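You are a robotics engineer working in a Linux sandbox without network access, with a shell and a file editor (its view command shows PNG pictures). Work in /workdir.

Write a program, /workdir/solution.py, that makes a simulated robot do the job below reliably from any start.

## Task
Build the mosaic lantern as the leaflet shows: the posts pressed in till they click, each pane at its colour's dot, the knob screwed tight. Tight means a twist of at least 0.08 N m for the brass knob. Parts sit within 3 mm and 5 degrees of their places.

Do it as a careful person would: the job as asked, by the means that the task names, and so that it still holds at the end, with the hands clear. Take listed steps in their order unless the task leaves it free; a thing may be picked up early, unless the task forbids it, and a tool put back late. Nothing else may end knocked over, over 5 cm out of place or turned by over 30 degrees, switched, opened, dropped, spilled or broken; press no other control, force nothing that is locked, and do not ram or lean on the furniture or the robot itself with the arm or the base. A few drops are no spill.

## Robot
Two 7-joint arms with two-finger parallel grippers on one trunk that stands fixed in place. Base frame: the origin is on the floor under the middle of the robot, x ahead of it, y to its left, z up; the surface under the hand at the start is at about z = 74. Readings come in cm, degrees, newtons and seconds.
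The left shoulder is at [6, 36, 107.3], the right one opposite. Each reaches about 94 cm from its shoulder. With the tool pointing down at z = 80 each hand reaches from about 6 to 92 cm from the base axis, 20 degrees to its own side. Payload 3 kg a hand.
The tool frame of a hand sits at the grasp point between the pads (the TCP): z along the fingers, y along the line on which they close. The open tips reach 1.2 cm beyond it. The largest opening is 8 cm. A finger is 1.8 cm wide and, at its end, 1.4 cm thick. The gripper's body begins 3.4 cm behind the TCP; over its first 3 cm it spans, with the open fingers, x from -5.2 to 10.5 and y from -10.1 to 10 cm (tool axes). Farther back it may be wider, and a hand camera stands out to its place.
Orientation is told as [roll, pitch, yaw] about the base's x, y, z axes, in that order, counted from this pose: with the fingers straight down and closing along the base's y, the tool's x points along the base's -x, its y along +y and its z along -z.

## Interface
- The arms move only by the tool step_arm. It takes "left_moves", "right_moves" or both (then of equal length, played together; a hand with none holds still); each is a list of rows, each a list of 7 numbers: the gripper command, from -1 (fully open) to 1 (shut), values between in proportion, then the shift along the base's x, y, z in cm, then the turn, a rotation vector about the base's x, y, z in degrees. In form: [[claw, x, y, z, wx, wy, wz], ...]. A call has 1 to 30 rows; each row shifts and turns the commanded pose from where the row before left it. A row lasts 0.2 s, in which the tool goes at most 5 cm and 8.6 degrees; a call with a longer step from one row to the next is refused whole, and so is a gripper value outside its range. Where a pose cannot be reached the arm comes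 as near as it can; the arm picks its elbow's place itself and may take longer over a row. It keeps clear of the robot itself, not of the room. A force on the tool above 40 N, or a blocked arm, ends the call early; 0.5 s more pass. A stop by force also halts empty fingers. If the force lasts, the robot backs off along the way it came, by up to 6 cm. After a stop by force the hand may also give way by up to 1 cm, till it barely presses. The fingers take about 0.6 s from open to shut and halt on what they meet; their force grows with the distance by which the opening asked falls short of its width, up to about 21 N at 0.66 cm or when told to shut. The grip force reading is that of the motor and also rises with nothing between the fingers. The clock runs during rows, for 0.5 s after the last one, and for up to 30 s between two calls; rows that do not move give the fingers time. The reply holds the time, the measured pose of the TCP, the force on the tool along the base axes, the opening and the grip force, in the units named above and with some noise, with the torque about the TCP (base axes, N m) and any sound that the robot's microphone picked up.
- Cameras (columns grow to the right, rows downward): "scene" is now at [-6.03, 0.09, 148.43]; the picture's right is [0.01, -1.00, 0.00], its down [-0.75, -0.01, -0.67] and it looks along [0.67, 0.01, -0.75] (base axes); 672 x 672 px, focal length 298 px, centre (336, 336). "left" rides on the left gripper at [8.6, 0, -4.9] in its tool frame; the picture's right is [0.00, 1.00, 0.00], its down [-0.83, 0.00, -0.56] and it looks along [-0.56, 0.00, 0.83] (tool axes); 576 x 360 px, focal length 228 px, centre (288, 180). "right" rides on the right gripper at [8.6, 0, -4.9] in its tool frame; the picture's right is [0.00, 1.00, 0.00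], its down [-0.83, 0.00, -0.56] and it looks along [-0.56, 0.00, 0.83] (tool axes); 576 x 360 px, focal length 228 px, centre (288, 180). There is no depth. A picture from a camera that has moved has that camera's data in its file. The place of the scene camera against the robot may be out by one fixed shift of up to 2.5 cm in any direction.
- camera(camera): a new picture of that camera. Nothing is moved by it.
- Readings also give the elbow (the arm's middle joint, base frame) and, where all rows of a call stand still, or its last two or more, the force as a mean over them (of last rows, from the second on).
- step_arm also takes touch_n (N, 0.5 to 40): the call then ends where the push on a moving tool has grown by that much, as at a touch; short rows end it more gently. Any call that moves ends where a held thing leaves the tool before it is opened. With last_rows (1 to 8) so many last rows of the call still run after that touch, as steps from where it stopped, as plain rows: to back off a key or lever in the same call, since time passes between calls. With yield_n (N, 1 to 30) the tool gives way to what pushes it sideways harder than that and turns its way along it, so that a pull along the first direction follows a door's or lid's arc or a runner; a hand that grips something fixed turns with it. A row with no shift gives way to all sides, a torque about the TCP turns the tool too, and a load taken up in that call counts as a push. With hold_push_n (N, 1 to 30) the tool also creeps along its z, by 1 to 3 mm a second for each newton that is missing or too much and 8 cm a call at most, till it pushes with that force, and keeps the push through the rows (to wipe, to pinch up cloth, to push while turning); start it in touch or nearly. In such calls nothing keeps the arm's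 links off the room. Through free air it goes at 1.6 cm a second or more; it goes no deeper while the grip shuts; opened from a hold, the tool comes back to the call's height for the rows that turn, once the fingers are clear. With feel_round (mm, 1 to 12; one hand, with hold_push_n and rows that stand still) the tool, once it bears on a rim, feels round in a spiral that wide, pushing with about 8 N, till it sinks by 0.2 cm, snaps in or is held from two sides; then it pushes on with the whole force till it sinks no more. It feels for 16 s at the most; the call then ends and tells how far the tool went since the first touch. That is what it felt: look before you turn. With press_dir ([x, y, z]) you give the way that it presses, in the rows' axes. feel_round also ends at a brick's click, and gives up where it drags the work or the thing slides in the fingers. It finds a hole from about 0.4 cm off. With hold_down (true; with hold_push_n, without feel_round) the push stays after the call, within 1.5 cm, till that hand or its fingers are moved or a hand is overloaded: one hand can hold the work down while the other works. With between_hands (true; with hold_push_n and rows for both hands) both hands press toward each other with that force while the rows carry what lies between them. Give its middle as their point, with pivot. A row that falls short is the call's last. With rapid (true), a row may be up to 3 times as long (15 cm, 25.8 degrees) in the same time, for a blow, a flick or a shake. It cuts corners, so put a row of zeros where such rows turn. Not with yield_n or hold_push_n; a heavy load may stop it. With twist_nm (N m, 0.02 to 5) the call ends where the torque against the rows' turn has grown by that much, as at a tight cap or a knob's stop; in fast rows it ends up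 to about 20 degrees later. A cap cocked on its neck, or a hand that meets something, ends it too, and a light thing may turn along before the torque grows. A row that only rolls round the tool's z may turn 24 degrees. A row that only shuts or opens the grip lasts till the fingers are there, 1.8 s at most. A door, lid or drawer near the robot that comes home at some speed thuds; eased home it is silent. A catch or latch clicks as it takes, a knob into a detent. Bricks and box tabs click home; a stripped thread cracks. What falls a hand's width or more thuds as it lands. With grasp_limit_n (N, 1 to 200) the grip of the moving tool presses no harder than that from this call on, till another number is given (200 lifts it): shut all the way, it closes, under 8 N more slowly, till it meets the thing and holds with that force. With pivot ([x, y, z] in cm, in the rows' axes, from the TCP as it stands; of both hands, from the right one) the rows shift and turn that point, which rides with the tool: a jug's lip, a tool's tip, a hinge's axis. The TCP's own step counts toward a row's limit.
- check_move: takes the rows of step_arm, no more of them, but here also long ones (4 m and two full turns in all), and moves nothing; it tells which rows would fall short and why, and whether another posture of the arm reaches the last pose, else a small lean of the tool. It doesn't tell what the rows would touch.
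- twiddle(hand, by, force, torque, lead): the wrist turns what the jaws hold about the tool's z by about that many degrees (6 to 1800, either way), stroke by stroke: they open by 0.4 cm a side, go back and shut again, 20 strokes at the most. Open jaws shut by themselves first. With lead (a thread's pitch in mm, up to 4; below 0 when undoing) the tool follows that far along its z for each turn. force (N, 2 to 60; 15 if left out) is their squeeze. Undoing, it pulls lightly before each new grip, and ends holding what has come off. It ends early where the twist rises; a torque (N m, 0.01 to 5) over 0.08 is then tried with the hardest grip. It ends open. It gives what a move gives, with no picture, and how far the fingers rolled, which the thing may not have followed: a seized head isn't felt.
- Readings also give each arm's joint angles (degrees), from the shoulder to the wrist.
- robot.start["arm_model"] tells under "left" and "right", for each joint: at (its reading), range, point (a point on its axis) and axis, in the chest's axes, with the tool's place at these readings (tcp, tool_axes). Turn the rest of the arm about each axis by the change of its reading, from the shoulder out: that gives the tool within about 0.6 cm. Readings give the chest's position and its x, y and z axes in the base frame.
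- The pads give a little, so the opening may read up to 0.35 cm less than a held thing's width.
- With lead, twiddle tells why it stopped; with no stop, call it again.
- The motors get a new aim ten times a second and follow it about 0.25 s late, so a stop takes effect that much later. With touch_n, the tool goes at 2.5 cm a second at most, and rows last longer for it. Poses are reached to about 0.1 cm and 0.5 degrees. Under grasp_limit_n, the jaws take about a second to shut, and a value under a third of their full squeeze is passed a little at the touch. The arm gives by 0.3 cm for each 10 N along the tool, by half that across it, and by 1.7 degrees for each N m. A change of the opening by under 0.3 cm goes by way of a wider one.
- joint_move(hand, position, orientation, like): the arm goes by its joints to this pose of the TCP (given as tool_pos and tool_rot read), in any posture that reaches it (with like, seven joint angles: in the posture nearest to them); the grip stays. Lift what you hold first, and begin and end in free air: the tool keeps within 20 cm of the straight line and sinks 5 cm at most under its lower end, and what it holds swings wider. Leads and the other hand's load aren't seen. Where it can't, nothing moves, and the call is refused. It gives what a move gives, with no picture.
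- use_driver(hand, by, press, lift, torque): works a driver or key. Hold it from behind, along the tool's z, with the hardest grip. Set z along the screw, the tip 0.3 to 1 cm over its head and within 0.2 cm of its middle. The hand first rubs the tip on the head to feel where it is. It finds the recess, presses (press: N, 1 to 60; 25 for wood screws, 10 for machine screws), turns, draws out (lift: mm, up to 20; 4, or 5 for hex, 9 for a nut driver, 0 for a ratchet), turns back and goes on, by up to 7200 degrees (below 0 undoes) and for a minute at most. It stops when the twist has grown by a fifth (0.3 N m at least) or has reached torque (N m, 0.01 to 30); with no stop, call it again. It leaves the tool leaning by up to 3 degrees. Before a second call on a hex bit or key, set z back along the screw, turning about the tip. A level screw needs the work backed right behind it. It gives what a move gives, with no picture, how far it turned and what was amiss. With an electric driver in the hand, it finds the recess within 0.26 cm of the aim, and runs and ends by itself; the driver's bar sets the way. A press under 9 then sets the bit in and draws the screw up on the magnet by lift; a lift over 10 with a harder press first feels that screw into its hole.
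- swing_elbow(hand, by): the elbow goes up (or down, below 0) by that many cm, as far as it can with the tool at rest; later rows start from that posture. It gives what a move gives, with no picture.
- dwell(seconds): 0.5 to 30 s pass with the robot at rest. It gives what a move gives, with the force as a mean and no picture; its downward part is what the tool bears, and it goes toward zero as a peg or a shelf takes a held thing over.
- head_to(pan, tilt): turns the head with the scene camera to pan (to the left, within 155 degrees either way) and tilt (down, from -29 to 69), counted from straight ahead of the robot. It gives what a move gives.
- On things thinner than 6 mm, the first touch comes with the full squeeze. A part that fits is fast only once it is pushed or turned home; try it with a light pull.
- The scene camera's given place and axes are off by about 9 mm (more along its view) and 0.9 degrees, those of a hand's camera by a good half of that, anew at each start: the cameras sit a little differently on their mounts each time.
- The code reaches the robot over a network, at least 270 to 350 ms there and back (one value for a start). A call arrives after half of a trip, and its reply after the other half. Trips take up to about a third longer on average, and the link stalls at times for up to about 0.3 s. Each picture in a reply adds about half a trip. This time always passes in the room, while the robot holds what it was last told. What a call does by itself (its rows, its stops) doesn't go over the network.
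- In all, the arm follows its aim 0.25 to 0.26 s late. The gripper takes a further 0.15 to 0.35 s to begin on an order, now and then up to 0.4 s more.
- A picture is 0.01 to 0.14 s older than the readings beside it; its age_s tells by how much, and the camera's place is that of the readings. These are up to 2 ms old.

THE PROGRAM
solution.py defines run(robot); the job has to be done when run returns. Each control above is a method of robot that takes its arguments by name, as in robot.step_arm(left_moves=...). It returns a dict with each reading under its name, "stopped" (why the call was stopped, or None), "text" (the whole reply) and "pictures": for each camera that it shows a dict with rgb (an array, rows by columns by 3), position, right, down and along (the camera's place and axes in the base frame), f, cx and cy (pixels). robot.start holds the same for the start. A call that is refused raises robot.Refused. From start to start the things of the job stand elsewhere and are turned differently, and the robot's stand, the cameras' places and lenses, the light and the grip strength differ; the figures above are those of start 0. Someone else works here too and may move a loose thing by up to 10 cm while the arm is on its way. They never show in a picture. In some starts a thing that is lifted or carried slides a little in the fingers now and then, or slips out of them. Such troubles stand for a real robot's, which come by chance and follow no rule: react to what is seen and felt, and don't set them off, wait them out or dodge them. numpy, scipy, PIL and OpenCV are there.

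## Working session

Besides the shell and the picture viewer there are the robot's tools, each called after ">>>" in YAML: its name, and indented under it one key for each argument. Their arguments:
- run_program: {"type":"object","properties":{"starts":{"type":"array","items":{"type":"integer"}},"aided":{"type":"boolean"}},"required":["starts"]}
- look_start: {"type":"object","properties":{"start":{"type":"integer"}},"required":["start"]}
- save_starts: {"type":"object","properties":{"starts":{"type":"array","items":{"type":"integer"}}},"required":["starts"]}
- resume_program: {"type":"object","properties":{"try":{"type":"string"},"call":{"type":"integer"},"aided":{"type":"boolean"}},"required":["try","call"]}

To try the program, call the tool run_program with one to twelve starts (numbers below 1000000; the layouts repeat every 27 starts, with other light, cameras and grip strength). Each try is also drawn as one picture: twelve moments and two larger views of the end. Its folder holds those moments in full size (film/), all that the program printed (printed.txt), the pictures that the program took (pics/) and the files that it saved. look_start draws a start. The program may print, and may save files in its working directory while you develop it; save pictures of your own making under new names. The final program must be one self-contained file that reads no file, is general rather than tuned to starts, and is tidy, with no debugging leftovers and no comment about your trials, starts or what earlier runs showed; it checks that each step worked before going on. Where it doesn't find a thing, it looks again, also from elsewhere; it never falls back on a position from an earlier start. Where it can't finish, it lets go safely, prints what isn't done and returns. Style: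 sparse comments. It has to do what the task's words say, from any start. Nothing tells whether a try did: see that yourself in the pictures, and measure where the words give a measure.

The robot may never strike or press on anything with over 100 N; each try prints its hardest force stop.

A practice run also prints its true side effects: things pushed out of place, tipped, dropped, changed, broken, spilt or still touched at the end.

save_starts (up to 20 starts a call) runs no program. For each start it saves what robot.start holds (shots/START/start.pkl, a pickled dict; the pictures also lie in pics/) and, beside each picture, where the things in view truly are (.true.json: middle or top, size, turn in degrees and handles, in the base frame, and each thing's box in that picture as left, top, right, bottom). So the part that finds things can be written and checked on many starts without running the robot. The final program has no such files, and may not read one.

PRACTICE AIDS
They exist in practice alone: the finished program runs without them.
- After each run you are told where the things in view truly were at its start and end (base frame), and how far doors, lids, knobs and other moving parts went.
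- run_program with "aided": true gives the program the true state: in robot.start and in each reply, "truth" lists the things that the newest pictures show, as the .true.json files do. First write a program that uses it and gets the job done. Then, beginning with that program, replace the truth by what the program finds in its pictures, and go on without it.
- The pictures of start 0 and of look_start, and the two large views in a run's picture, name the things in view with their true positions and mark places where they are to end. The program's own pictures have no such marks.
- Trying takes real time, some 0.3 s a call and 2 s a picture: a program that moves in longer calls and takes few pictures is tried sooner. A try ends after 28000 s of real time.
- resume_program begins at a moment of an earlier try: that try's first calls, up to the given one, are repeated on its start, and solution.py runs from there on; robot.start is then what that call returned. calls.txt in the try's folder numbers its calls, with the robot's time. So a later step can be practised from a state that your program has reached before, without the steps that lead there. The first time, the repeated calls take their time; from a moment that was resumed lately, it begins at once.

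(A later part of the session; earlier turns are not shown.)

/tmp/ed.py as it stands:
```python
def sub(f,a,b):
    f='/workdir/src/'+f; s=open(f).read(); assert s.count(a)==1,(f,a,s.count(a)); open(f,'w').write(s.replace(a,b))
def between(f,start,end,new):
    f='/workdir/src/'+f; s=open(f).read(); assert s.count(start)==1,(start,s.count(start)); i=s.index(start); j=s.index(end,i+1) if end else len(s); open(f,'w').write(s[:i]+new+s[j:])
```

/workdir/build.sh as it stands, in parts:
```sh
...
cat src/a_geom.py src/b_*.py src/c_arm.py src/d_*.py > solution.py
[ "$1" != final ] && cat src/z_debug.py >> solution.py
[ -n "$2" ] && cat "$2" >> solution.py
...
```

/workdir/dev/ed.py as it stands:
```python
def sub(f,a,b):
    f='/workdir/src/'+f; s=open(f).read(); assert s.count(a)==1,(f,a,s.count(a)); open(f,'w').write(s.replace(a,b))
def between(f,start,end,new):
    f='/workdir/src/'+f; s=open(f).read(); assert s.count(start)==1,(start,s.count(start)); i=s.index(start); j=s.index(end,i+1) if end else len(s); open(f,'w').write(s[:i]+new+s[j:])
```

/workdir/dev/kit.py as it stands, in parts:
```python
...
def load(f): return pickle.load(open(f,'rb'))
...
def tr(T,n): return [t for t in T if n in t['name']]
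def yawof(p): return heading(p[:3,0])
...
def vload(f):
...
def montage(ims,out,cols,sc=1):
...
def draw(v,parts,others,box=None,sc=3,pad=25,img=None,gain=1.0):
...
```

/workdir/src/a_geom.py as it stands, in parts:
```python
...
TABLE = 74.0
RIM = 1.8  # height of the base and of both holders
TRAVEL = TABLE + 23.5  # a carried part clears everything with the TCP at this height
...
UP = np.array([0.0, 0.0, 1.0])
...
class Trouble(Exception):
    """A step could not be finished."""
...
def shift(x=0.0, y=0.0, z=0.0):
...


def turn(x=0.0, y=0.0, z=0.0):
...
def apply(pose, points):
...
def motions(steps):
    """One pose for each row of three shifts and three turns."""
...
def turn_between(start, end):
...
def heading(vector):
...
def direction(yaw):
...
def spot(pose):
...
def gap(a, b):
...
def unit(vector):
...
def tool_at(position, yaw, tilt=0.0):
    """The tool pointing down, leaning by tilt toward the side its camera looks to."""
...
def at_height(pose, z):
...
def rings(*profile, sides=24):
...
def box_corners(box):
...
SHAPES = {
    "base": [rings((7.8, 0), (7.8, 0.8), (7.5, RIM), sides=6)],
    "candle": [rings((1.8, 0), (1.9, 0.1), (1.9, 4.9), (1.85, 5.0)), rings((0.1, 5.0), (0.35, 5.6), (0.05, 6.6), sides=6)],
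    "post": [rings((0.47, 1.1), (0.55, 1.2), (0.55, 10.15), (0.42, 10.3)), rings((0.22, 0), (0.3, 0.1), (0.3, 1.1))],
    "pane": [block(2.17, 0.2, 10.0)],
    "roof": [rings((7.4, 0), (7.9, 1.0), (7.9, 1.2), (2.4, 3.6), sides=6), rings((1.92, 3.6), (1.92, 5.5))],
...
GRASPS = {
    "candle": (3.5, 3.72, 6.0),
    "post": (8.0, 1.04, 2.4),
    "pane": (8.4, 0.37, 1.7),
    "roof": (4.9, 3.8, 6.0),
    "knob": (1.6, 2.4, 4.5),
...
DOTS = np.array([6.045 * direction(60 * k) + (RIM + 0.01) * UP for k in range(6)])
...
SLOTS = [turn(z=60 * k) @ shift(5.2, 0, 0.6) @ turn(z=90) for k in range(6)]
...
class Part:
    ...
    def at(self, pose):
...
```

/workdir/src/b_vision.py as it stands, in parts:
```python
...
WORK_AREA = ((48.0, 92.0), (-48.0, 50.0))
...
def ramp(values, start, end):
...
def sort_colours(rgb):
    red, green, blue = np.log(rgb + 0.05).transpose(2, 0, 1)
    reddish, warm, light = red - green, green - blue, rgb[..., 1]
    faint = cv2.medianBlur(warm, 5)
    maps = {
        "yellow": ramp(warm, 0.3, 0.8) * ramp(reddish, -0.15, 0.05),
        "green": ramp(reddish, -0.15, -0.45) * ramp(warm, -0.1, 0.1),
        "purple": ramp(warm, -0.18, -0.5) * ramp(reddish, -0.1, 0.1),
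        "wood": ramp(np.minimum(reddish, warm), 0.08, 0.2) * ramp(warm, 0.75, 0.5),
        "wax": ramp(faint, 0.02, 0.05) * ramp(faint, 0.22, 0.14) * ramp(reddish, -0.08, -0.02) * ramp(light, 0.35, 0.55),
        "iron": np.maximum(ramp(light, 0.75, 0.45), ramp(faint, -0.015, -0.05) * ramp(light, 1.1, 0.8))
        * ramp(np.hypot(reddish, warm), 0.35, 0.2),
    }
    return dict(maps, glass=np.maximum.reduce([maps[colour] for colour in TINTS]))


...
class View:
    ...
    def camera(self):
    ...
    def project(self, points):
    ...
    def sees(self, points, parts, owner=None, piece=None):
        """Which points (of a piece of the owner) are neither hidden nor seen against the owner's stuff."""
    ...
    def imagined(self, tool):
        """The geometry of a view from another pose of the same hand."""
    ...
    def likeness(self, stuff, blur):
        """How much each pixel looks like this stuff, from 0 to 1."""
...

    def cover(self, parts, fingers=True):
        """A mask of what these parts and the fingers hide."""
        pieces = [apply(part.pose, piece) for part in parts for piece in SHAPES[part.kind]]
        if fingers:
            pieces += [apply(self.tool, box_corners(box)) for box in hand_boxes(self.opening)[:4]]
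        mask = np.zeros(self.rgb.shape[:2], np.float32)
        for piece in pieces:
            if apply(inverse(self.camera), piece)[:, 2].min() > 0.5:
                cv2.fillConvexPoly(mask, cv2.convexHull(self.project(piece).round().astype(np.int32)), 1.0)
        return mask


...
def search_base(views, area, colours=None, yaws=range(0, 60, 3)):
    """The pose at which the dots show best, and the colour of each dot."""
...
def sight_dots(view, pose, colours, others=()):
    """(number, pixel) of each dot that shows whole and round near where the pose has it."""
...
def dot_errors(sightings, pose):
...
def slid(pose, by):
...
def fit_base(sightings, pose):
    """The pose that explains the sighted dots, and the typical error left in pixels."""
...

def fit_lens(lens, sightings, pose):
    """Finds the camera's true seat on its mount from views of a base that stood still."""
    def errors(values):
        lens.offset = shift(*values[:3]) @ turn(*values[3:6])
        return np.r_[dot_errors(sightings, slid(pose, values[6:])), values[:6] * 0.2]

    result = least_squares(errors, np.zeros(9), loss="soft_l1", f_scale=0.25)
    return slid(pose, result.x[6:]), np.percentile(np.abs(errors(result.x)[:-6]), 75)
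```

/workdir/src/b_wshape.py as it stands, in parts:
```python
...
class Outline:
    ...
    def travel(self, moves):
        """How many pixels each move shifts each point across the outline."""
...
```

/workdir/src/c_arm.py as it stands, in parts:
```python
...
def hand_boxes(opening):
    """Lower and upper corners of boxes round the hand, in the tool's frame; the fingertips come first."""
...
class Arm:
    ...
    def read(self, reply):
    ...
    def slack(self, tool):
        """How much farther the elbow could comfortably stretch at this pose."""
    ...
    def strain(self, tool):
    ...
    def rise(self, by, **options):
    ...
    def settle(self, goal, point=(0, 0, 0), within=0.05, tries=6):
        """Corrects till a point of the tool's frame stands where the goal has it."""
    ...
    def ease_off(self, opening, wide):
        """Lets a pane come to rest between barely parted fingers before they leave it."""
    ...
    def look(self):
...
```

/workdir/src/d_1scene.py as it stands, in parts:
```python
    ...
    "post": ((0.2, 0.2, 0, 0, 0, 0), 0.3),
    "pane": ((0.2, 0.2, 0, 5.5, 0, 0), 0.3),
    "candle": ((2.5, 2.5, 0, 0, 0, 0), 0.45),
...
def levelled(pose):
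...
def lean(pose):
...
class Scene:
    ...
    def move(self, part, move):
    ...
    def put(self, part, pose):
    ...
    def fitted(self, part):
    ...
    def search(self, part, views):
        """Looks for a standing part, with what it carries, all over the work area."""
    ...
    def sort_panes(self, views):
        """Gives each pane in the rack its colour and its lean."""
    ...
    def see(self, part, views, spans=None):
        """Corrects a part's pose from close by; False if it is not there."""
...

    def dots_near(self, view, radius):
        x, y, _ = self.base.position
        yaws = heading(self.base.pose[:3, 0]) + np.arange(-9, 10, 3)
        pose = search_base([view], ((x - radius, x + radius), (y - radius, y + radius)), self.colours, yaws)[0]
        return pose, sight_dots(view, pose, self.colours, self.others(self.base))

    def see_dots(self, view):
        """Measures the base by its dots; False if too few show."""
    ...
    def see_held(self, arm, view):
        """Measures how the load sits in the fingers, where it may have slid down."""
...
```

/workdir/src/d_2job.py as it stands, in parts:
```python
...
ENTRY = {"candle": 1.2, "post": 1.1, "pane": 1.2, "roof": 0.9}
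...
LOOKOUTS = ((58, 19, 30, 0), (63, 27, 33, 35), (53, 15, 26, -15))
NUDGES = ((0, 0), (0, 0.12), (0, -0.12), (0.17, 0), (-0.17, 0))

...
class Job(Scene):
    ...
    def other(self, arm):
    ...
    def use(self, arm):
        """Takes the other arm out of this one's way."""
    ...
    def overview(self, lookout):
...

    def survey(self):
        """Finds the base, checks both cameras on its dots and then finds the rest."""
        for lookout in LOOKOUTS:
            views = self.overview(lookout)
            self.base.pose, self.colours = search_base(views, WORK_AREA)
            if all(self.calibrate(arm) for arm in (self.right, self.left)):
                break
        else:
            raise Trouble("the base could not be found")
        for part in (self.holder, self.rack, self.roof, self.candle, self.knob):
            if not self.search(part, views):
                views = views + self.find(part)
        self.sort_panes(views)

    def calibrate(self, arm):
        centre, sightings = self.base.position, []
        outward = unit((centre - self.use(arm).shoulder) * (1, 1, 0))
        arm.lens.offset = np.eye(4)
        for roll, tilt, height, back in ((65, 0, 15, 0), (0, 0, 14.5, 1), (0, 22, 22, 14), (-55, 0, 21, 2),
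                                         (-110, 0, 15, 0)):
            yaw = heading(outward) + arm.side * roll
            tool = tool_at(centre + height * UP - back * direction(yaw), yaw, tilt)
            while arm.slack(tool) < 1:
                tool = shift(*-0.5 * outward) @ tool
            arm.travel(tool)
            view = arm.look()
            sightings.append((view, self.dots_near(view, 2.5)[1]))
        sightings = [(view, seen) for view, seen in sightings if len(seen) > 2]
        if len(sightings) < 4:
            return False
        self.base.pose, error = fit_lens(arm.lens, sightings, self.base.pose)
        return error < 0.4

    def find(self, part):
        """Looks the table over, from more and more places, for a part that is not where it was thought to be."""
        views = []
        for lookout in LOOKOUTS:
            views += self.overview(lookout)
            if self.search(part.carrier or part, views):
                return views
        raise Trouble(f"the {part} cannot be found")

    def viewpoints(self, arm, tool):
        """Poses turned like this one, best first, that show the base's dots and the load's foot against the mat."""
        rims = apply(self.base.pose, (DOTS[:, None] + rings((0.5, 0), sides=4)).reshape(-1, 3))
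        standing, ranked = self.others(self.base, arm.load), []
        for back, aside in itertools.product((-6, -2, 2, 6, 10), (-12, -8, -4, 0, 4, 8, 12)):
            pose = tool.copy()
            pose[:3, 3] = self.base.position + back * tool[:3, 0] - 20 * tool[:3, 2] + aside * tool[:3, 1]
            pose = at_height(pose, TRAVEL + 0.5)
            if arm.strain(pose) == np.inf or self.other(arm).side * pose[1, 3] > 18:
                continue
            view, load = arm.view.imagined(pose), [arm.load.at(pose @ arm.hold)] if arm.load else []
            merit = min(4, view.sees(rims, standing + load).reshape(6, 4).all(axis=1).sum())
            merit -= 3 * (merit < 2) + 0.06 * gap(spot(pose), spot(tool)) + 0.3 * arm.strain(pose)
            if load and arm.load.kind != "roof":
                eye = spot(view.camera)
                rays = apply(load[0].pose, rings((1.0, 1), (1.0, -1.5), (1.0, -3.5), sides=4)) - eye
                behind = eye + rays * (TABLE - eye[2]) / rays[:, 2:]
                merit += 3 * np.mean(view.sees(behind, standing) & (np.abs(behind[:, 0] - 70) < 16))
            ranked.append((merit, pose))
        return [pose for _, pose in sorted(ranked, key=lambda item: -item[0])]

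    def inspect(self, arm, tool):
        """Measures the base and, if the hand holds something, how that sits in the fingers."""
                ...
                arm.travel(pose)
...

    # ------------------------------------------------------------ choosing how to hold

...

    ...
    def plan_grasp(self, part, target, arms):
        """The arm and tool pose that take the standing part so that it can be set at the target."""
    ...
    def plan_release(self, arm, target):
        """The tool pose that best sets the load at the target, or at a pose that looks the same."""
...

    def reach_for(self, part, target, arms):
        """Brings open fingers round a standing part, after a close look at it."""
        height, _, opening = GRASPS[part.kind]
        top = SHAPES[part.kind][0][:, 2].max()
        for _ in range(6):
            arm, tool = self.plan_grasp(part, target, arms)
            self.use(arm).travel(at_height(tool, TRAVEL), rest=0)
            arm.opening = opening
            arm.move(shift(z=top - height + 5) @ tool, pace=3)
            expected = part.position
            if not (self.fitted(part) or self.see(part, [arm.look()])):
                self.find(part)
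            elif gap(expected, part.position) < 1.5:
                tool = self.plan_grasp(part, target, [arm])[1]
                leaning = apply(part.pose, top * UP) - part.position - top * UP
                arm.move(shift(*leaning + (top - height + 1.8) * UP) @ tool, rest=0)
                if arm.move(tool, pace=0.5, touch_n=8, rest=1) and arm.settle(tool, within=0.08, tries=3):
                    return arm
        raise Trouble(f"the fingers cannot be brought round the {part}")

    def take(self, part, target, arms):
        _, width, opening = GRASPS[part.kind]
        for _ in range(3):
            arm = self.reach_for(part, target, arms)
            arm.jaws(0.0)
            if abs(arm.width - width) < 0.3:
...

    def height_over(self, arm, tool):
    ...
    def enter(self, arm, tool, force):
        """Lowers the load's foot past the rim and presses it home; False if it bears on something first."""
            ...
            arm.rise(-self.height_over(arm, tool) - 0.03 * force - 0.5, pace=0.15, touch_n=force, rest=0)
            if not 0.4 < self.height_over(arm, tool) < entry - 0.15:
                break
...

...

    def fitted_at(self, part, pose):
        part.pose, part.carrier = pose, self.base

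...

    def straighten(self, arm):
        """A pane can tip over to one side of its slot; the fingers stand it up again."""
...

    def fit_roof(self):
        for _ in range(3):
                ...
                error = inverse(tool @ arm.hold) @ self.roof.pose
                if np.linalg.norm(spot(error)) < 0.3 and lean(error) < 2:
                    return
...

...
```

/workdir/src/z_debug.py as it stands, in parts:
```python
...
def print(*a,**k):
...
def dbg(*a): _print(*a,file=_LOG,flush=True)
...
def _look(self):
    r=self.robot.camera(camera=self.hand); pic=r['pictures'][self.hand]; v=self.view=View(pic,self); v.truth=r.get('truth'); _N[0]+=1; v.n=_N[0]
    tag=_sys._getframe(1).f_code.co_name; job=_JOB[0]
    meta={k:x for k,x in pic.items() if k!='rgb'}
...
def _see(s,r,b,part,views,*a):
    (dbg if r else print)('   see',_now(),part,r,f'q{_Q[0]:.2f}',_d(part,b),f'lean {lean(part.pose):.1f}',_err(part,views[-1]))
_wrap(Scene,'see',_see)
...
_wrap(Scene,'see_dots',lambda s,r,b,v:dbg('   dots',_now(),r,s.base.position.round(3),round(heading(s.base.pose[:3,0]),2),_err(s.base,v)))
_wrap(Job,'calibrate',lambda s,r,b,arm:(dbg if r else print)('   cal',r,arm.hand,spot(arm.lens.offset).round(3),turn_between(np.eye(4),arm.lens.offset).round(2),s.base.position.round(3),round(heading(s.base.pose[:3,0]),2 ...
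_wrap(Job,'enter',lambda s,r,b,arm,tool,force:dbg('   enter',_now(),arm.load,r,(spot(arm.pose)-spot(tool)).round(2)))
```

View /tmp/a.png

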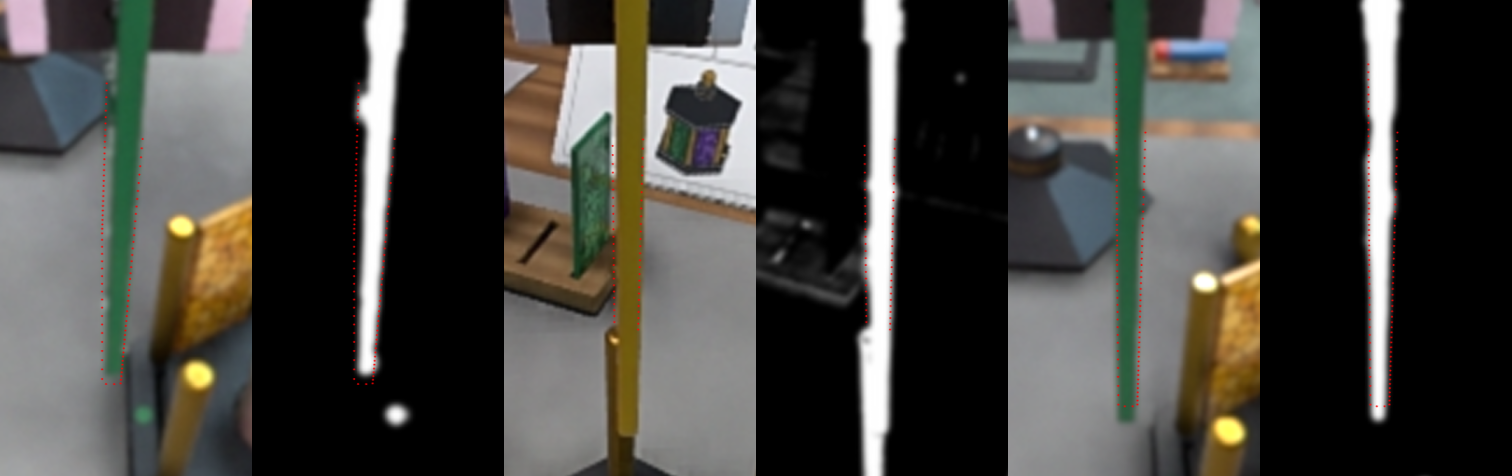

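```bash
cd /workdir && cat > /tmp/t.py <<'E'
exec(open('/workdir/dev/kit.py').read())
ims=[]
fs=[f for f in sorted(glob.glob('runs/022_*/v*inspect.pkl')) if load(f)['load'] and load(f)['load']>=12]
for f in fs[::3][:16]:
    v=vload(f); p=v.parts[v.d['load']]
    im=(v.rgb*150).clip(0,255).astype(np.uint8)
    sc=2; x0=288-23; y0=200; M=np.float32([[sc,0,(-x0+.5)*sc-.5],[0,sc,(-y0+.5)*sc-.5]]); im=cv2.warpAffine(im,M,(92,320),flags=cv2.INTER_CUBIC)
    for x in v.project(apply(p.pose,[[2.17,.3,10],[-2.17,.3,10],[2.17,-.3,10],[-2.17,-.3,10]]))@M[:,:2].T+M[:,2]: cv2.circle(im,tuple((x*16).astype(int)),24,(255,0,0),-1,cv2.LINE_AA,4)
    ims.append(im[::-1,::-1])
montage(ims,'/tmp/a.png',16)
E
python /tmp/t.py; grep -E "see .* (rack|pane)" runs/022_start16/log.txt | grep -A1 rack | cut -c1-120;  grep -E "see .* (rack|pane)" runs/022_start11/log.txt | grep -A1 rack | cut -c1-120
```

```text
   see 390.8 rack True q0.50 [0.4  0.42 0.  ] lean 0.0 
   see 390.8 yellow pane True q0.69 [ 0.18  0.58 -0.  ] lean 2.1 ERR [ 0.11 -0.04 -0.  ] tilt 2.1/2
--
   see 427.5 rack True q0.49 [-0.05 -0.03  0.  ] lean 0.0 
   see 427.5 yellow pane True q0.72 [-0.09 -0.01  0.  ] lean 0.8 ERR [-0.    0.13  0.  ] tilt 0.8/2
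--
   see 470.9 rack True q0.36 [0.36 0.84 0.  ] lean 0.0 
   see 470.9 green pane True q0.32 [0.38 0.71 0.  ] lean 5.5 ERR [-0.35 -0.18 -0.02] tilt 5.5/4
   see 347.1 rack True q0.44 [ 0.12 -0.12  0.  ] lean 0.0 
   see 347.1 yellow pane True q0.54 [-0.02 -0.02  0.  ] lean 1.2 ERR [ 0.12  0.07 -0.  ] tilt 1.2/2
--
   see 404.5 rack True q0.37 [0.28 0.07 0.  ] lean 0.0 
   see 404.5 yellow pane True q0.63 [ 0.23 -0.08 -0.  ] lean 0.6 ERR [-0.12  0.11 -0.  ] tilt 0.6/2
--
   see 445.3 rack True q0.46 [-0.22 -0.03  0.  ] lean 0.0 
   see 445.3 green pane True q0.48 [-0.08 -0.08 -0.  ] lean 0.2 ERR [-0.05 -0.04 -0.  ] tilt 0.2/0
--
   see 500.7 rack True q0.55 [ 0.1  -0.07  0.  ] lean 0.0 
   see 500.7 green pane True q0.87 [ 0.06 -0.17 -0.  ] lean 0.2 ERR [ 0.1   0.07 -0.  ] tilt 0.2/0
```

View /tmp/a.png

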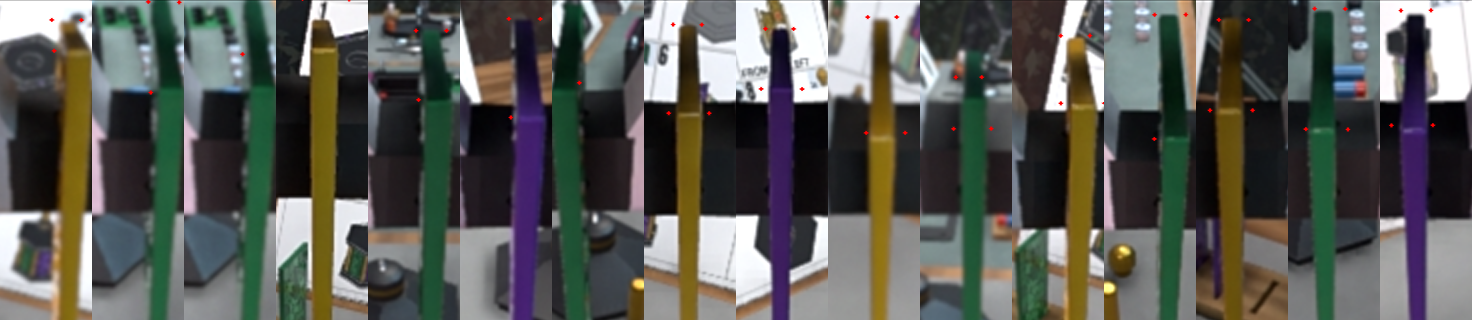

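```bash
cd /workdir && tail -16 runs/022_start14/log.txt | grep -E "PIC|see" | cut -c1-110; cat > /tmp/t.py <<'E'
exec(open('/workdir/dev/kit.py').read())
f=sorted(glob.glob('runs/022_start14/v*straighten.pkl'))[-1]
v=vload(f); ims=[]
for p in [q for q in v.parts if q.kind=='pane' and q.seat==0 and q.colour=='green']:
    others=[q for q in v.parts if q is not p]
    ims+=[draw(v,[p],others,(170,170),3),draw(v,[p],others,(170,170),3,img=v.likeness('green',1))]
montage(ims,'/tmp/a.png',4,.75)
E
python /tmp/t.py
```

```text
   PIC 45 straighten
   see 534.3 green pane True q0.77 [0.01 0.   0.  ] lean 0.4 ERR [ 0.    0.01 -0.  ] tilt 0.4/0
   see 534.3 yellow pane True q0.55 [0. 0. 0.] lean 0.0 ERR [0.02 0.03 0.  ] tilt 0.0/0
   see 534.3 yellow pane True q0.62 [ 0. -0.  0.] lean 0.0 ERR [ 0.06 -0.01  0.  ] tilt 0.0/0
   see 534.3 green pane False q0.25 [0. 0. 0.] lean 0.0 ERR [-0.02  0.06  0.  ] tilt 0.0/0
   PIC 46 overview
   PIC 47 overview
```

View /tmp/a.png

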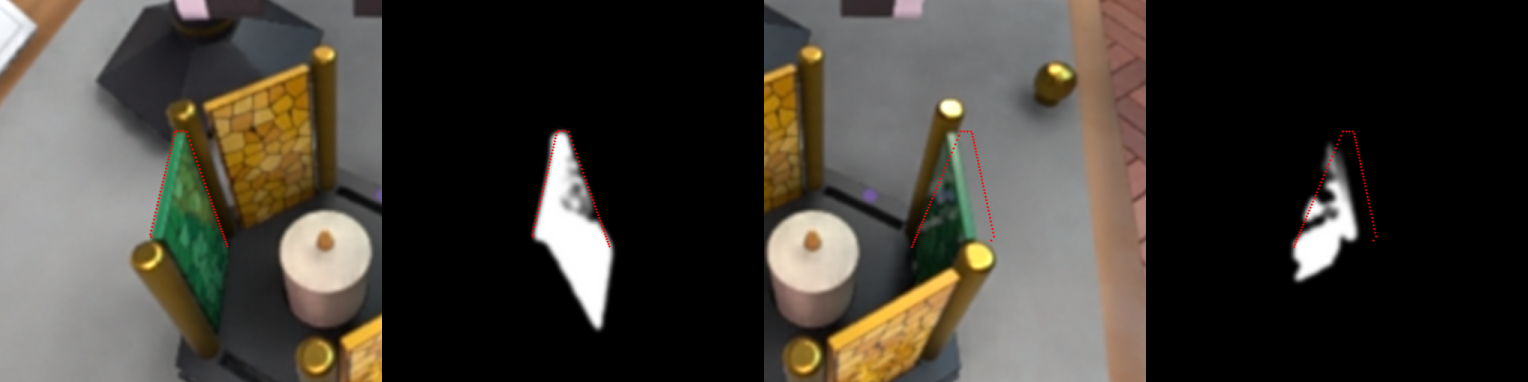

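```bash
cd /workdir && python - <<'E'
exec(open('/workdir/dev/ed.py').read())
sub('b_vision.py','ramp(reddish, -0.15, -0.45) * ramp(warm, -0.1, 0.1)','ramp(reddish, -0.12, -0.32) * ramp(warm, -0.1, 0.08)')
between('b_vision.py','    def cover(self','        mask = np.zeros','''    def cover(self, parts):
        """A mask of what the fingers and these parts hide of the base's top."""
        pieces = [apply(part.pose, piece).clip((-np.inf, -np.inf, TABLE + RIM), None)
                  for part in parts for piece in SHAPES[part.kind]]
        pieces += [apply(self.tool, box_corners(box)) for box in hand_boxes(self.opening)[:4]]
''')
E
cat > dev/t_dots.py <<'E'
exec(open('/workdir/dev/kit.py').read())
from collections import defaultdict
R=defaultdict(list)
for run in sorted(sum((glob.glob(f'runs/{r}_*') for r in sys.argv[1:]),[])):
    for f in sorted(glob.glob(run+'/v*inspect.pkl')+glob.glob(run+'/v*straighten.pkl')):
        v=vload(f); b=v.parts[0]; n=sum(p.kind=='pane' and p.seat==0 for p in v.parts); ld=v.parts[v.d['load']] if v.d['load'] else None
        others=v.parts[1:]
        seen=sight_dots(v,b.pose,v.d['colours'],others)
        rims=apply(b.pose,(DOTS[:,None]+rings((0.5,0),sides=4)).reshape(-1,3)); vis=v.sees(rims,others).reshape(6,4).all(1).sum()
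        e=[np.nan]*3
        if len(seen)>1:
            pose,err=fit_base([(v,seen)],b.pose); t=tr(v.d['truth'] or [],'lantern base')
            if t: e=[*(spot(pose)-t[0]['centre'])[:2],err]
        R[(f.split('_')[-1][:4],ld.kind if ld else '-',n)].append([vis,len(seen),len(seen)>1,*np.abs(e)])
for k in sorted(R): r=np.array(R[k],float); print(k,len(r),np.nanmean(r,0),np.nanmax(r[:,3:],0))
E
python dev/t_dots.py 021 022 2>/dev/null
```

```text
('insp', '-', 0) 18 [6.    6.    1.    0.034 0.025 0.055] [0.151 0.072 0.103]
('insp', 'candle', 0) 9 [5.111 4.556 1.    0.054 0.063 0.053] [0.11  0.152 0.083]
('insp', 'pane', 0) 10 [4.6   4.6   1.    0.065 0.048 0.077] [0.12  0.132 0.148]
('insp', 'pane', 1) 8 [4.125 4.125 1.    0.043 0.05  0.072] [0.11  0.089 0.126]
('insp', 'pane', 2) 12 [4.5   4.333 1.    0.073 0.062 0.146] [0.185 0.141 0.281]
('insp', 'pane', 3) 11 [3.909 3.    1.    0.032 0.077 0.049] [0.072 0.146 0.09 ]
('insp', 'pane', 4) 5 [3.6   3.8   1.    0.043 0.04  0.119] [0.102 0.061 0.157]
('insp', 'pane', 5) 8 [3.5   2.75  0.875 0.035 0.052 0.113] [0.093 0.077 0.249]
('insp', 'post', 0) 54 [5.648 5.648 1.    0.043 0.044 0.059] [0.175 0.189 0.132]
('insp', 'roof', 6) 18 [1.389 1.222 0.278 0.027 0.028 0.037] [0.064 0.042 0.058]
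('stra', '-', 1) 11 [4.    4.    1.    0.033 0.037 0.078] [0.076 0.087 0.143]
('stra', '-', 2) 9 [4.    4.    1.    0.046 0.03  0.07 ] [0.068 0.082 0.131]
('stra', '-', 3) 12 [3.    3.    0.917 0.038 0.035 0.063] [0.086 0.064 0.161]
('stra', '-', 4) 16 [3.    3.    1.    0.04  0.044 0.06 ] [0.097 0.088 0.119]
('stra', '-', 5) 8 [2.    2.    1.    0.032 0.034 0.031] [0.065 0.068 0.062]
('stra', '-', 6) 13 [2.    2.    1.    0.04  0.028 0.029] [0.058 0.06  0.093]
```

```bash
cd /workdir && for s in 13 15; do grep -E "roof|knob|dots" runs/022_start$s/log.txt | grep -E "^   |rolled" | tail -14 | cut -c1-190; done; grep -h "dots\|cal " runs/022_start16/log.txt | head -8; grep -h "draw_base" runs/022_start16/log.txt | tail -12 | cut -c1-170
```

```text
   held 659.7 roof True q0.72 [ 0.02 -0.01 -0.01] ERR [-0.07  0.01 -0.07] tilt 0.4/1
   dots 659.7 True [68.293  3.28  74.   ] 0.52 ERR [0.02 0.01 0.  ] tilt 0.0/0
   enter 674.6 roof True [ 0.08  0.06 -0.1 ]
   PIC 59 fit_roof
   see 677.8 roof True q0.81 [-0.03  0.06 -0.11] lean 0.1 ERR [ 0.06  0.04 -0.11] tilt 0.1/0
   see 683.7 knob True q0.65 [0.03 0.06 0.  ] lean 0.0 ERR [0.03 0.01 0.05] tilt 0.0/0
   PIC 61 fit_knob
   held 696.3 knob True q0.67 [0.04 0.   0.  ] ERR [ 0.03 -0.04  0.03] tilt 0.1/0
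   see 696.3 roof True q0.75 [-0.02 -0.    0.  ] lean 0.1 ERR [ 0.08  0.03 -0.11] tilt 0.1/0
770.6 r fit_knob<attempt p[68.28, 3.26, 91.6] r[0.0, 0.0, -70.1] F[0.2, 0.5, 0.5] w3.83 j4 77.6 j7 99.4 fingers rolled: 1000.0 strokes: 7
833.8 r fit_knob<attempt p[68.34, 3.23, 91.41] r[0.5, 0.5, -70.2] F[0.8, -0.4, 0.7] w3.83 j4 78.2 j7 98.8 fingers rolled: 900.0 strokes: 6
870.3 r fit_knob<attempt p[68.31, 3.2, 91.37] r[0.0, -0.8, 81.8] F[-0.3, -0.1, -0.2] w3.83 j4 78.1 j7 -42.7 fingers rolled: 252.0 strokes: 4 stopped: the twist at the wrist rose to the torqu
   PIC 62 fit_knob
   see 872.5 knob True q0.65 [ 0.    0.   -0.02] lean 0.0 ERR [-0.03 -0.06 -0.13] tilt 0.0/0
   held 717.0 roof True q0.78 [-0.01 -0.03 -0.09] ERR [ 0.02 -0.02 -0.1 ] tilt 0.1/0
   dots 717.0 True [68.081  3.171 74.   ] 53.67 ERR [0.03 0.02 0.  ] tilt 0.0/0
   enter 725.4 roof True [ 0.04  0.01 -0.13]
   PIC 55 fit_roof
   see 728.8 roof True q0.80 [ 0.01 -0.04 -0.11] lean 0.2 ERR [-0.01 -0.03 -0.11] tilt 0.2/0
   see 734.4 knob True q0.61 [0.09 0.03 0.  ] lean 0.0 ERR [ 0.04 -0.01  0.05] tilt 0.0/0
   PIC 57 fit_knob
   held 748.5 knob True q0.58 [0.04 0.   0.  ] ERR [0.09 0.02 0.05] tilt 0.3/0
   see 748.5 roof True q0.79 [-0.    0.01  0.  ] lean 0.2 ERR [-0.01 -0.04 -0.11] tilt 0.2/0
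821.8 r fit_knob<attempt p[68.09, 3.12, 91.66] r[0.6, 0.6, -67.3] F[0.4, 0.1, -1.0] w3.76 j4 79.4 j7 96.7 fingers rolled: 990.0 strokes: 7
885.8 r fit_knob<attempt p[68.14, 3.1, 91.45] r[0.6, 0.1, -77.6] F[-0.1, -0.1, -1.0] w3.76 j4 79.2 j7 106.0 fingers rolled: 910.0 strokes: 6
922.6 r fit_knob<attempt p[68.11, 3.15, 91.36] r[-0.2, -0.8, 68.5] F[-0.6, 0.1, -1.4] w3.82 j4 79.2 j7 -30.0 fingers rolled: 261.0 strokes: 4 stopped: the twist at the wrist rose to the torq
   PIC 58 fit_knob
   see 924.9 knob True q0.67 [ 0.  -0.   0.1] lean 0.0 ERR [ 0.05  0.01 -0.01] tilt 0.0/0
   cal True right [ 0.112  0.038 -0.126] [ 0.95 -0.8   0.13] [76.471  1.624 74.   ] 0.1
   cal True left [ 0.174  0.003 -0.619] [ 0.33 -0.2   0.63] [76.47   1.622 74.   ] -0.98
   dots 91.1 True [76.467  1.448 74.   ] -1.27 ERR [-0.16  0.06  0.  ] tilt 0.0/0
   dots 125.4 True [76.551  1.658 74.   ] -0.96 ERR [-0.06 -0.15  0.  ] tilt 0.0/0
   dots 178.5 True [65.122 -1.313 74.   ] 1.8 ERR [-0.03  0.    0.  ] tilt 0.0/0
   dots 195.2 True [65.191 -1.239 74.   ] 1.77 ERR [-0.05 -0.1   0.  ] tilt 0.0/0
   dots 226.2 True [65.222 -1.385 74.   ] 1.93 ERR [-0.15  0.02  0.  ] tilt 0.0/0
   dots 258.9 True [65.142 -1.329 74.   ] 2.09 ERR [ 0.02 -0.08  0.  ] tilt 0.0/0
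143.0 r take<set_aside<draw_base_near<attempt p[66.88, -10.46, 78.02] r[0.0, 0.0, 30.4] F[-0.5, -0.3, -0.6] w2.4 j4 99.2 j7 5.6 
147.8 r travel<set_down<set_aside<draw_base_near p[65.97, -17.93, 78.87] r[0.1, 0.2, 30.4] F[-0.1, 0.0, -0.1] w2.4 j4 108.1 j7 -0.6 
151.5 r set_down<set_aside<draw_base_near<attempt p[66.14, -18.01, 75.5] r[0.1, 0.3, 30.4] F[0.4, 1.0, -0.4] w2.4 j4 106.3 j7 0.0 stopped in row 14 (right hand): TOUCH
156.8 r travel<use<reach_for<draw_base_near p[47.94, -41.98, 104.06] r[0.0, 0.0, -0.1] F[0.4, -0.5, -1.1] w3.6 j4 144.0 j7 -11.6 
160.0 l travel<reach_for<draw_base_near<attempt p[76.64, 1.52, 97.66] r[0.2, -5.0, -31.0] F[0.1, 0.2, 0.2] w4.93 j4 60.6 j7 0.8 
162.3 l reach_for<draw_base_near<attempt p[76.42, 1.61, 84.51] r[-0.1, -4.8, -31.0] F[1.0, 0.5, 0.9] w6.03 j4 64.8 j7 1.6 
163.7 l reach_for<draw_base_near<attempt p[76.45, 1.56, 81.44] r[0.2, -5.2, -31.0] F[0.7, 0.9, 0.4] w6.03 j4 64.4 j7 1.9 
166.2 l reach_for<draw_base_near<attempt p[76.56, 1.64, 78.07] r[-0.1, -4.7, -31.0] F[-0.2, -1.0, 0.7] w6.03 j4 61.3 j7 1.4 
168.2 l jaws<draw_base_near<attempt p[76.55, 1.63, 78.1] r[-0.3, -4.9, -31.0] F[-0.3, -0.8, -0.6] w3.74 j4 61.7 j7 1.3 
174.2 l draw_base_near<attempt p[65.1, -1.41, 78.08] r[-0.1, -5.0, -31.0] F[3.0, 1.1, 1.2] w3.74 j4 93.2 j7 12.8 
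176.0 l jaws<let_go<draw_base_near<attempt p[64.98, -1.51, 78.08] r[-0.1, -5.0, -31.0] F[0.9, 0.2, -0.4] w4.95 j4 93.2 j7 12.9 
178.5 l travel<inspect<draw_base_near<attempt p[65.26, -1.42, 97.98] r[-0.1, -5.0, -31.0] F[0.0, -0.4, -1.1] w4.95 j4 92.4 j7 8.5 
```

```bash
cd /workdir && for r in runs/021_start10 runs/022_*; do grep -h "cal " $r/log.txt | awk '{printf "%s | ", $0} END {print ""}' | tr -s ' ' | cut -c1-200; done; cat > /tmp/t.py <<'E'
exec(open('/workdir/dev/kit.py').read())
for run in ['022_start16','022_start11']:
  fs=sorted(glob.glob(f'runs/{run}/v*calibrate.pkl')); last=vload(sorted(glob.glob(f'runs/{run}/v*reach_for.pkl'))[0])
  for group in (fs[:5],fs[5:]):
    vs=[vload(f) for f in group]; lens=vs[0].lens; lens.offset=last.d['lenses'][vs[0].d['hand']][0]
    for v in vs: v.lens=lens
    pose=last.parts[0].pose
    S=[(v,sight_dots(v,pose,last.d['colours'])) for v in vs]
    pose,err=fit_lens(lens,S,pose); print(run,vs[0].d['hand'],err,spot(pose),yawof(pose),spot(lens.offset),turn_between(np.eye(4),lens.offset))
    for v,s in S: print('  ',len(s),spot(v.tool),np.abs(dot_errors([(v,s)],pose)).max().round(2),dot_errors([(v,s)],pose).reshape(-1,2).mean(0))
E
python /tmp/t.py
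```

```text
 cal True right [ 0.221 0.188 -0.933] [-0.11 -0.15 -0.31] [75.953 4.04 74. ] 0.77 | cal True left [-0.32 -0.023 -0.345] [-0.02 -0.01 -0.23] [75.967 4.023 74. ] 0.39 | 
 cal True right [-0.512 0.018 0.211] [-0.38 -0.06 -0.39] [74.734 -5.926 74. ] 53.28 | cal True left [0.414 0.189 0.162] [ 0.02 -0.16 -0.46] [74.731 -5.916 74. ] 53.3 | 
 cal True right [-0.537 0.173 -1.167] [ 0.12 -0.11 -0.38] [75.228 -6.908 74. ] 52.24 | cal True left [ 0.077 -0.13 0.124] [-0.01 -0.68 -0.04] [75.234 -6.91 74. ] 52.03 | 
 cal True right [ 0.114 -0.094 1.29 ] [-0.11 0.09 -0.19] [76.699 -0.802 74. ] -1.58 | cal True left [0.334 0.492 0.33 ] [-0.2 0.01 0.07] [76.711 -0.801 74. ] -1.58 | 
 cal True right [-0.084 0.318 1.184] [-0.19 -0.4 -0.43] [76.712 3.774 74. ] 12.39 | cal True left [-0.583 0.004 0.054] [-0.52 0.5 -0.25] [76.731 3.776 74. ] 12.85 | 
 cal True right [-0.133 0.217 -1.229] [-0.15 -0.27 0.26] [76.419 -1.494 74. ] 53.77 | cal True left [ 0.036 -0.033 -0.462] [-0.33 -0.47 0.24] [76.401 -1.509 74. ] 53.49 | 
 cal True right [ 0.112 0.038 -0.126] [ 0.95 -0.8 0.13] [76.471 1.624 74. ] 0.1 | cal True left [ 0.174 0.003 -0.619] [ 0.33 -0.2 0.63] [76.47 1.622 74. ] -0.98 | 
 cal True right [-0.351 -0.721 0.326] [0.05 0.05 0.02] [76.645 0.733 74. ] -0.09 | cal True left [ 0.3 0.374 -0.035] [-0.32 0.39 0.23] [76.652 0.708 74. ] -0.35 | 
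 cal True right [-0.016 0.155 0.723] [ 0.01 0.17 -0.52] [76.45 8.782 74. ] 0.49 | cal True left [-0.112 0.127 -0.177] [-0.25 -0.25 -0.18] [76.484 8.744 74. ] 0.36 | 
022_start16 right 0.11517685716795256 [76.471  1.624 74.   ] 0.10139200177847178 [ 0.112  0.038 -0.126] [ 0.945 -0.797  0.128]
   6 [75.14  0.68 88.98] 0.16 [-0.05   0.056]
   6 [75.12  0.59 88.47] 0.15 [0.073 0.012]
   4 [64.38 -5.19 96.05] 0.41 [ 0.034 -0.324]
   6 [75.18 -1.15 94.99] 0.19 [-0.044  0.109]
   6 [75.05  0.62 89.03] 0.15 [-0.001 -0.029]
022_start16 left 0.16224375991320983 [76.475  1.628 74.   ] -0.30852581666457524 [ 0.099  0.039 -0.623] [0.424 0.092 0.052]
   6 [76.18  1.85 88.9 ] 0.21 [0.095 0.108]
   6 [75.48  1.97 88.6 ] 0.24 [-0.192 -0.07 ]
   2 [63.9   7.79 95.97] 0.17 [ 0.087 -0.162]
   6 [76.19  3.59 94.99] 0.14 [-0.024  0.081]
   6 [76.02  1.73 88.9 ] 0.23 [ 0.075 -0.082]
022_start11 right 0.13448523077080665 [74.734 -5.926 74.   ] 53.29226001344076 [-0.508  0.021  0.212] [-0.371 -0.069 -0.406]
   6 [74.15 -5.45 88.89] 0.25 [-0.093 -0.069]
   6 [73.74 -5.63 88.53] 0.18 [0.076 0.053]
   5 [ 61.47 -11.18  96.05] 0.16 [ 0.076 -0.005]
   6 [74.06 -7.23 94.94] 0.27 [-0.187  0.046]
   6 [74.55 -5.42 88.96] 0.14 [ 0.104 -0.036]
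022_start11 left 0.12488409950962165 [74.726 -5.922 74.   ] 53.13965218718546 [0.428 0.175 0.163] [-0.021 -0.23  -0.314]
   6 [72.67 -4.68 88.76] 0.18 [-0.063  0.042]
   6 [72.81 -4.65 88.64] 0.23 [ 0.031 -0.025]
   2 [62.66  1.3  96.07] 0.22 [0.003 0.139]
   6 [72.66 -2.83 94.96] 0.14 [ 0.023 -0.105]
   6 [72.65 -4.73 89.04] 0.18 [0.02  0.053]
```

```bash
cd /workdir && python - <<'E'
exec(open('/workdir/dev/ed.py').read())
between('b_vision.py','def fit_lens(',None,'''def fit_lenses(lenses, sightings, pose):
    """Finds the cameras' true seats on their mounts from views of a base that stood still."""
    def errors(values):
        for lens, seat in zip(lenses, motions(values[3:].reshape(-1, 6))):
            lens.offset = seat
        return np.r_[values[3:] * 0.2, dot_errors(sightings, slid(pose, values))]

    result = least_squares(errors, np.zeros(3 + 6 * len(lenses)), loss="soft_l1", f_scale=0.25)
    return slid(pose, result.x), np.percentile(np.abs(errors(result.x)[6 * len(lenses):]), 85)
''')
between('d_2job.py','    def survey(self):','    def find(self','''    def survey(self):
        """Finds the base, checks both cameras on its dots and then finds the rest."""
        for lookout in LOOKOUTS:
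            views = self.overview(lookout)
            self.base.pose, self.colours = search_base(views, WORK_AREA)
            if self.calibrate():
                break
        else:
            raise Trouble("the base cannot be found")
        for part in (self.holder, self.rack, self.roof, self.candle, self.knob):
            if not self.search(part, views):
                views = views + self.find(part)
        self.sort_panes(views)

    def calibrate(self):
        centre, sightings = self.base.position, []
        for arm in (self.right, self.left):
            outward = unit((centre - self.use(arm).shoulder) * (1, 1, 0))
            arm.lens.offset, missed = np.eye(4), 0
            for roll, tilt, height, back in CALIBRATION_POSES:
                yaw = heading(outward) + arm.side * roll
                tool = tool_at(centre + height * UP - back * direction(yaw), yaw, tilt)
                while arm.slack(tool) < 1:
                    tool = shift(*-0.5 * outward) @ tool
                arm.travel(tool)
                view = arm.look()
                sightings.append((view, self.dots_near(view, 2.5)[1]))
                missed += len(sightings[-1][1]) < 3
                if missed > 2:
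                    return False
        sightings = [(view, seen) for view, seen in sightings if len(seen) > 1]
        self.base.pose, error = fit_lenses([arm.lens for arm in self.arms], sightings, self.base.pose)
        return error < 0.5

''')
sub('d_2job.py','NUDGES =','''# Roll, tilt, height and setback of the tool for the views of the base that calibrate a camera.
CALIBRATION_POSES = ((65, 18, 21, 12), (65, 0, 15, 0), (0, 0, 14.5, 1), (0, 22, 22, 14), (-55, 0, 21, 2), (-110, 0, 15, 0))
NUDGES =''')
between('d_2job.py','    def viewpoints(self','    # ------------------------------------------------------------ choosing how','''    def viewpoints(self, arm, tool, for_load):
        """Poses turned like this one, best first, that show the base's dots and the load's foot against the mat."""
        rims = apply(self.base.pose, (DOTS[:, None] + rings((0.5, 0), sides=4)).reshape(-1, 3))
        standing, ranked = self.others(self.base, arm.load), []
        for back, aside in itertools.product((-6, -2, 2, 6, 10), (-12, -8, -4, 0, 4, 8, 12)):
            pose = tool.copy()
            pose[:3, 3] = self.base.position + back * tool[:3, 0] - 20 * tool[:3, 2] + aside * tool[:3, 1]
            pose = at_height(pose, TRAVEL + 0.5)
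            if arm.strain(pose) == np.inf or self.other(arm).side * pose[1, 3] > 18:
                continue
            view, load = arm.view.imagined(pose), [arm.load.at(pose @ arm.hold)] if arm.load else []
            merit = min(4, view.sees(rims, standing + load).reshape(6, 4).all(axis=1).sum())
            merit -= 3 * (merit < 2) + 0.06 * gap(spot(pose), spot(tool)) + 0.3 * arm.strain(pose)
            if for_load and arm.load.kind != "roof":
                foot = load[0].position + SHAPES[arm.load.kind][0][:, 0].max() * levelled(pose)[:3, 0]
                rays = foot + rings(*((0.7, z) for z in (1, 0, -1, -2, -3)), sides=4) - spot(view.camera)
                behind = spot(view.camera) + rays * (TABLE - view.camera[2, 3]) / rays[:, 2:]
                clear = view.sees(behind, standing) & (np.abs(behind[:, 0] - 70) < 16) & (np.abs(behind[:, 1]) < 30)
                merit += 8 * clear.mean() + 3 * clear.all()
            ranked.append((merit, pose))
        return [pose for _, pose in sorted(ranked, key=lambda item: -item[0])[:5:2]]

    def views_from(self, arm, poses):
        for pose in poses:
            arm.travel(pose)
            yield arm.look()

    def inspect(self, arm, tool):
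        """Measures how the load, if any, sits in the fingers, and where the base stands."""
        if arm.load:
            if not any(self.see_held(arm, view) for view in self.views_from(arm, self.viewpoints(arm, tool, True))):
                raise Trouble(f"the {arm.load} cannot be seen in the fingers")
            if self.see_dots(arm.view) or arm.load is self.roof and self.stands_still(self.base, arm.view):
                return
        looker = self.other(arm) if arm.load is self.roof else arm
        for _ in range(2):
            poses = self.viewpoints(self.use(looker), tool if looker is arm else looker.home, False)
            if any(self.see_dots(view) for view in self.views_from(looker, poses)):
                self.use(arm)
                return
            self.find(self.base)
        raise Trouble("the base cannot be measured")

''')
sub('d_1scene.py','''    def dots_near(self''','''    def stands_still(self, part, view):
        """Whether the outline bears out a pose that was measured more finely before."""
        pose = part.pose
        still = self.see(part, [view]) and gap(spot(pose), part.position) < 0.3
        self.put(part, pose)
        return still

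    def dots_near(self''')
sub('d_1scene.py','"pane": ((0.2, 0.2, 0, 5.5, 0, 0), 0.3)','"pane": ((0.6, 0.5, 0, 5.5, 0, 0), 0.3)')
between('d_2job.py','    def reach_for(self','    def take(self','''    def reach_for(self, part, target, arms):
        """Brings open fingers round a standing part, after a close look at it."""
        height, _, opening = GRASPS[part.kind]
        top = SHAPES[part.kind][0][:, 2].max()
        for _ in range(6):
            arm, tool = self.plan_grasp(part, target, arms)
            poses = [shift(z=top - height + 5) @ tool]
            if part.kind == "pane" and not self.fitted(part):  # seen edge-on, a pane hardly shows where its ends are
                poses.insert(0, min((poses[0] @ shift(y=aside) for aside in (-5, 5)), key=arm.strain))
            self.use(arm).travel(at_height(poses[0], TRAVEL), rest=0)
            arm.opening, expected, views = opening, part.position, []
            for pose in poses:
                arm.move(pose, pace=3)
                views.append(arm.look())
            if not (self.fitted(part) or self.see(part, views)):
                self.find(part)
            elif gap(expected, part.position) < 1.5:
                tool = self.plan_grasp(part, target, [arm])[1]
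                leaning = apply(part.pose, top * UP) - part.position - top * UP
                arm.move(shift(*leaning + (top - height + 1.8) * UP) @ tool, rest=0)
                if arm.move(tool, pace=0.5, touch_n=8, rest=1) and arm.settle(tool, within=0.08, tries=3):
                    return arm
        raise Trouble(f"the fingers cannot be brought round the {part}")

''')
between('d_2job.py','''            if not 0.4 < self.height_over(arm, tool) < entry - 0.15:''','    def fitted_at','''            if not 0.25 < self.height_over(arm, tool) < entry - 0.15:
                break
        return self.height_over(arm, tool) < entry / 2

    def insert(self, arm, seat, force):
        """Sets the load into its seat in the base."""
        part = arm.load
        for spread in (1, 2, 1, 3):
            self.inspect(arm, self.plan_release(arm, self.base.pose @ seat))
            tool = self.plan_release(arm, self.base.pose @ seat)
            for nudge in spread * np.array(NUDGES):
                if self.enter(arm, shift(*tool[:3, :2] @ nudge * (1, 1, 0)) @ tool, force):
                    return tool
                if self.height_over(arm, tool) > ENTRY[part.kind] + 0.7:
                    break
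                arm.rise(0.6)
            arm.rise(2, pace=0.8, rest=0)
        raise Trouble(f"the {part} does not go in")

''')
between('d_2job.py','    def straighten(self, arm):','    def fit_roof','''    def see_panes(self, arm, panes):
        """Measures the lean of the panes in the base, from above."""
        above = arm.pose.copy()
        above[:3, 3] = self.base.position + 20 * UP + 1.5 * levelled(above)[:3, 0]
        around = [shift(*self.base.position) @ turn(z=yaw) @ shift(*-self.base.position) @ above for yaw in (60, -60, 120, -120)]
        for pose in [above] + sorted(around, key=arm.strain)[:2]:
            arm.move(at_height(arm.pose, above[2, 3]), pose)
            self.see_dots(arm.look())
            for pane in panes:
                pane.pose = min((self.base.pose @ slot for slot in SLOTS), key=lambda p: gap(spot(p), pane.position))
            panes = [pane for pane in panes if not self.see(pane, [arm.view], (0, 0, 0, 5.5, 0, 0))]
            if not panes:
                return
        raise Trouble(f"a {panes[0]} does not stand in its slot")

    def straighten(self, arm):
        """A pane can tip over to one side of its slot; the fingers stand it up again."""
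        panes = [pane for pane in self.panes if self.fitted(pane)]
        for _ in range(10):
            self.see_panes(arm, panes)
            pane = max(panes, key=lambda p: lean(p.pose))
            if lean(pane.pose) < 1.8:
                return
            self.reach_for(pane, levelled(pane.pose), [arm]).ease_off(0.6, 1.7)
        raise Trouble(f"a {pane} keeps leaning")

''')
sub('d_2job.py','''        for _ in range(3):
            arm = self.take(self.roof''','''        for _ in range(3):
            self.inspect(self.right, self.right.home)
            arm = self.take(self.roof''')
sub('d_2job.py','< 0.3 and lean(error) < 2:','< 0.4 and lean(error) < 2.5:')
sub('z_debug.py',"lambda s,r,b,arm:(dbg if r else print)('   cal',r,arm.hand,spot(arm.lens.offset).round(3),turn_between(np.eye(4),arm.lens.offset).round(2),","lambda s,r,b:(dbg if r else print)('   cal',r,[(spot(arm.lens.offset).round(3),turn_between(np.eye(4),arm.lens.offset).round(2)) for arm in s.arms],")
sub('z_debug.py',"(dbg if r else print)('   see',","dbg('   see',")
sub('z_debug.py',"tag=_sys._getframe(1).f_code.co_name;","tag=_sys._getframe(1).f_code.co_name.replace('views_from','inspect').replace('see_panes','straighten');")
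E
./build.sh debug
```

```text
1313 solution.py
```

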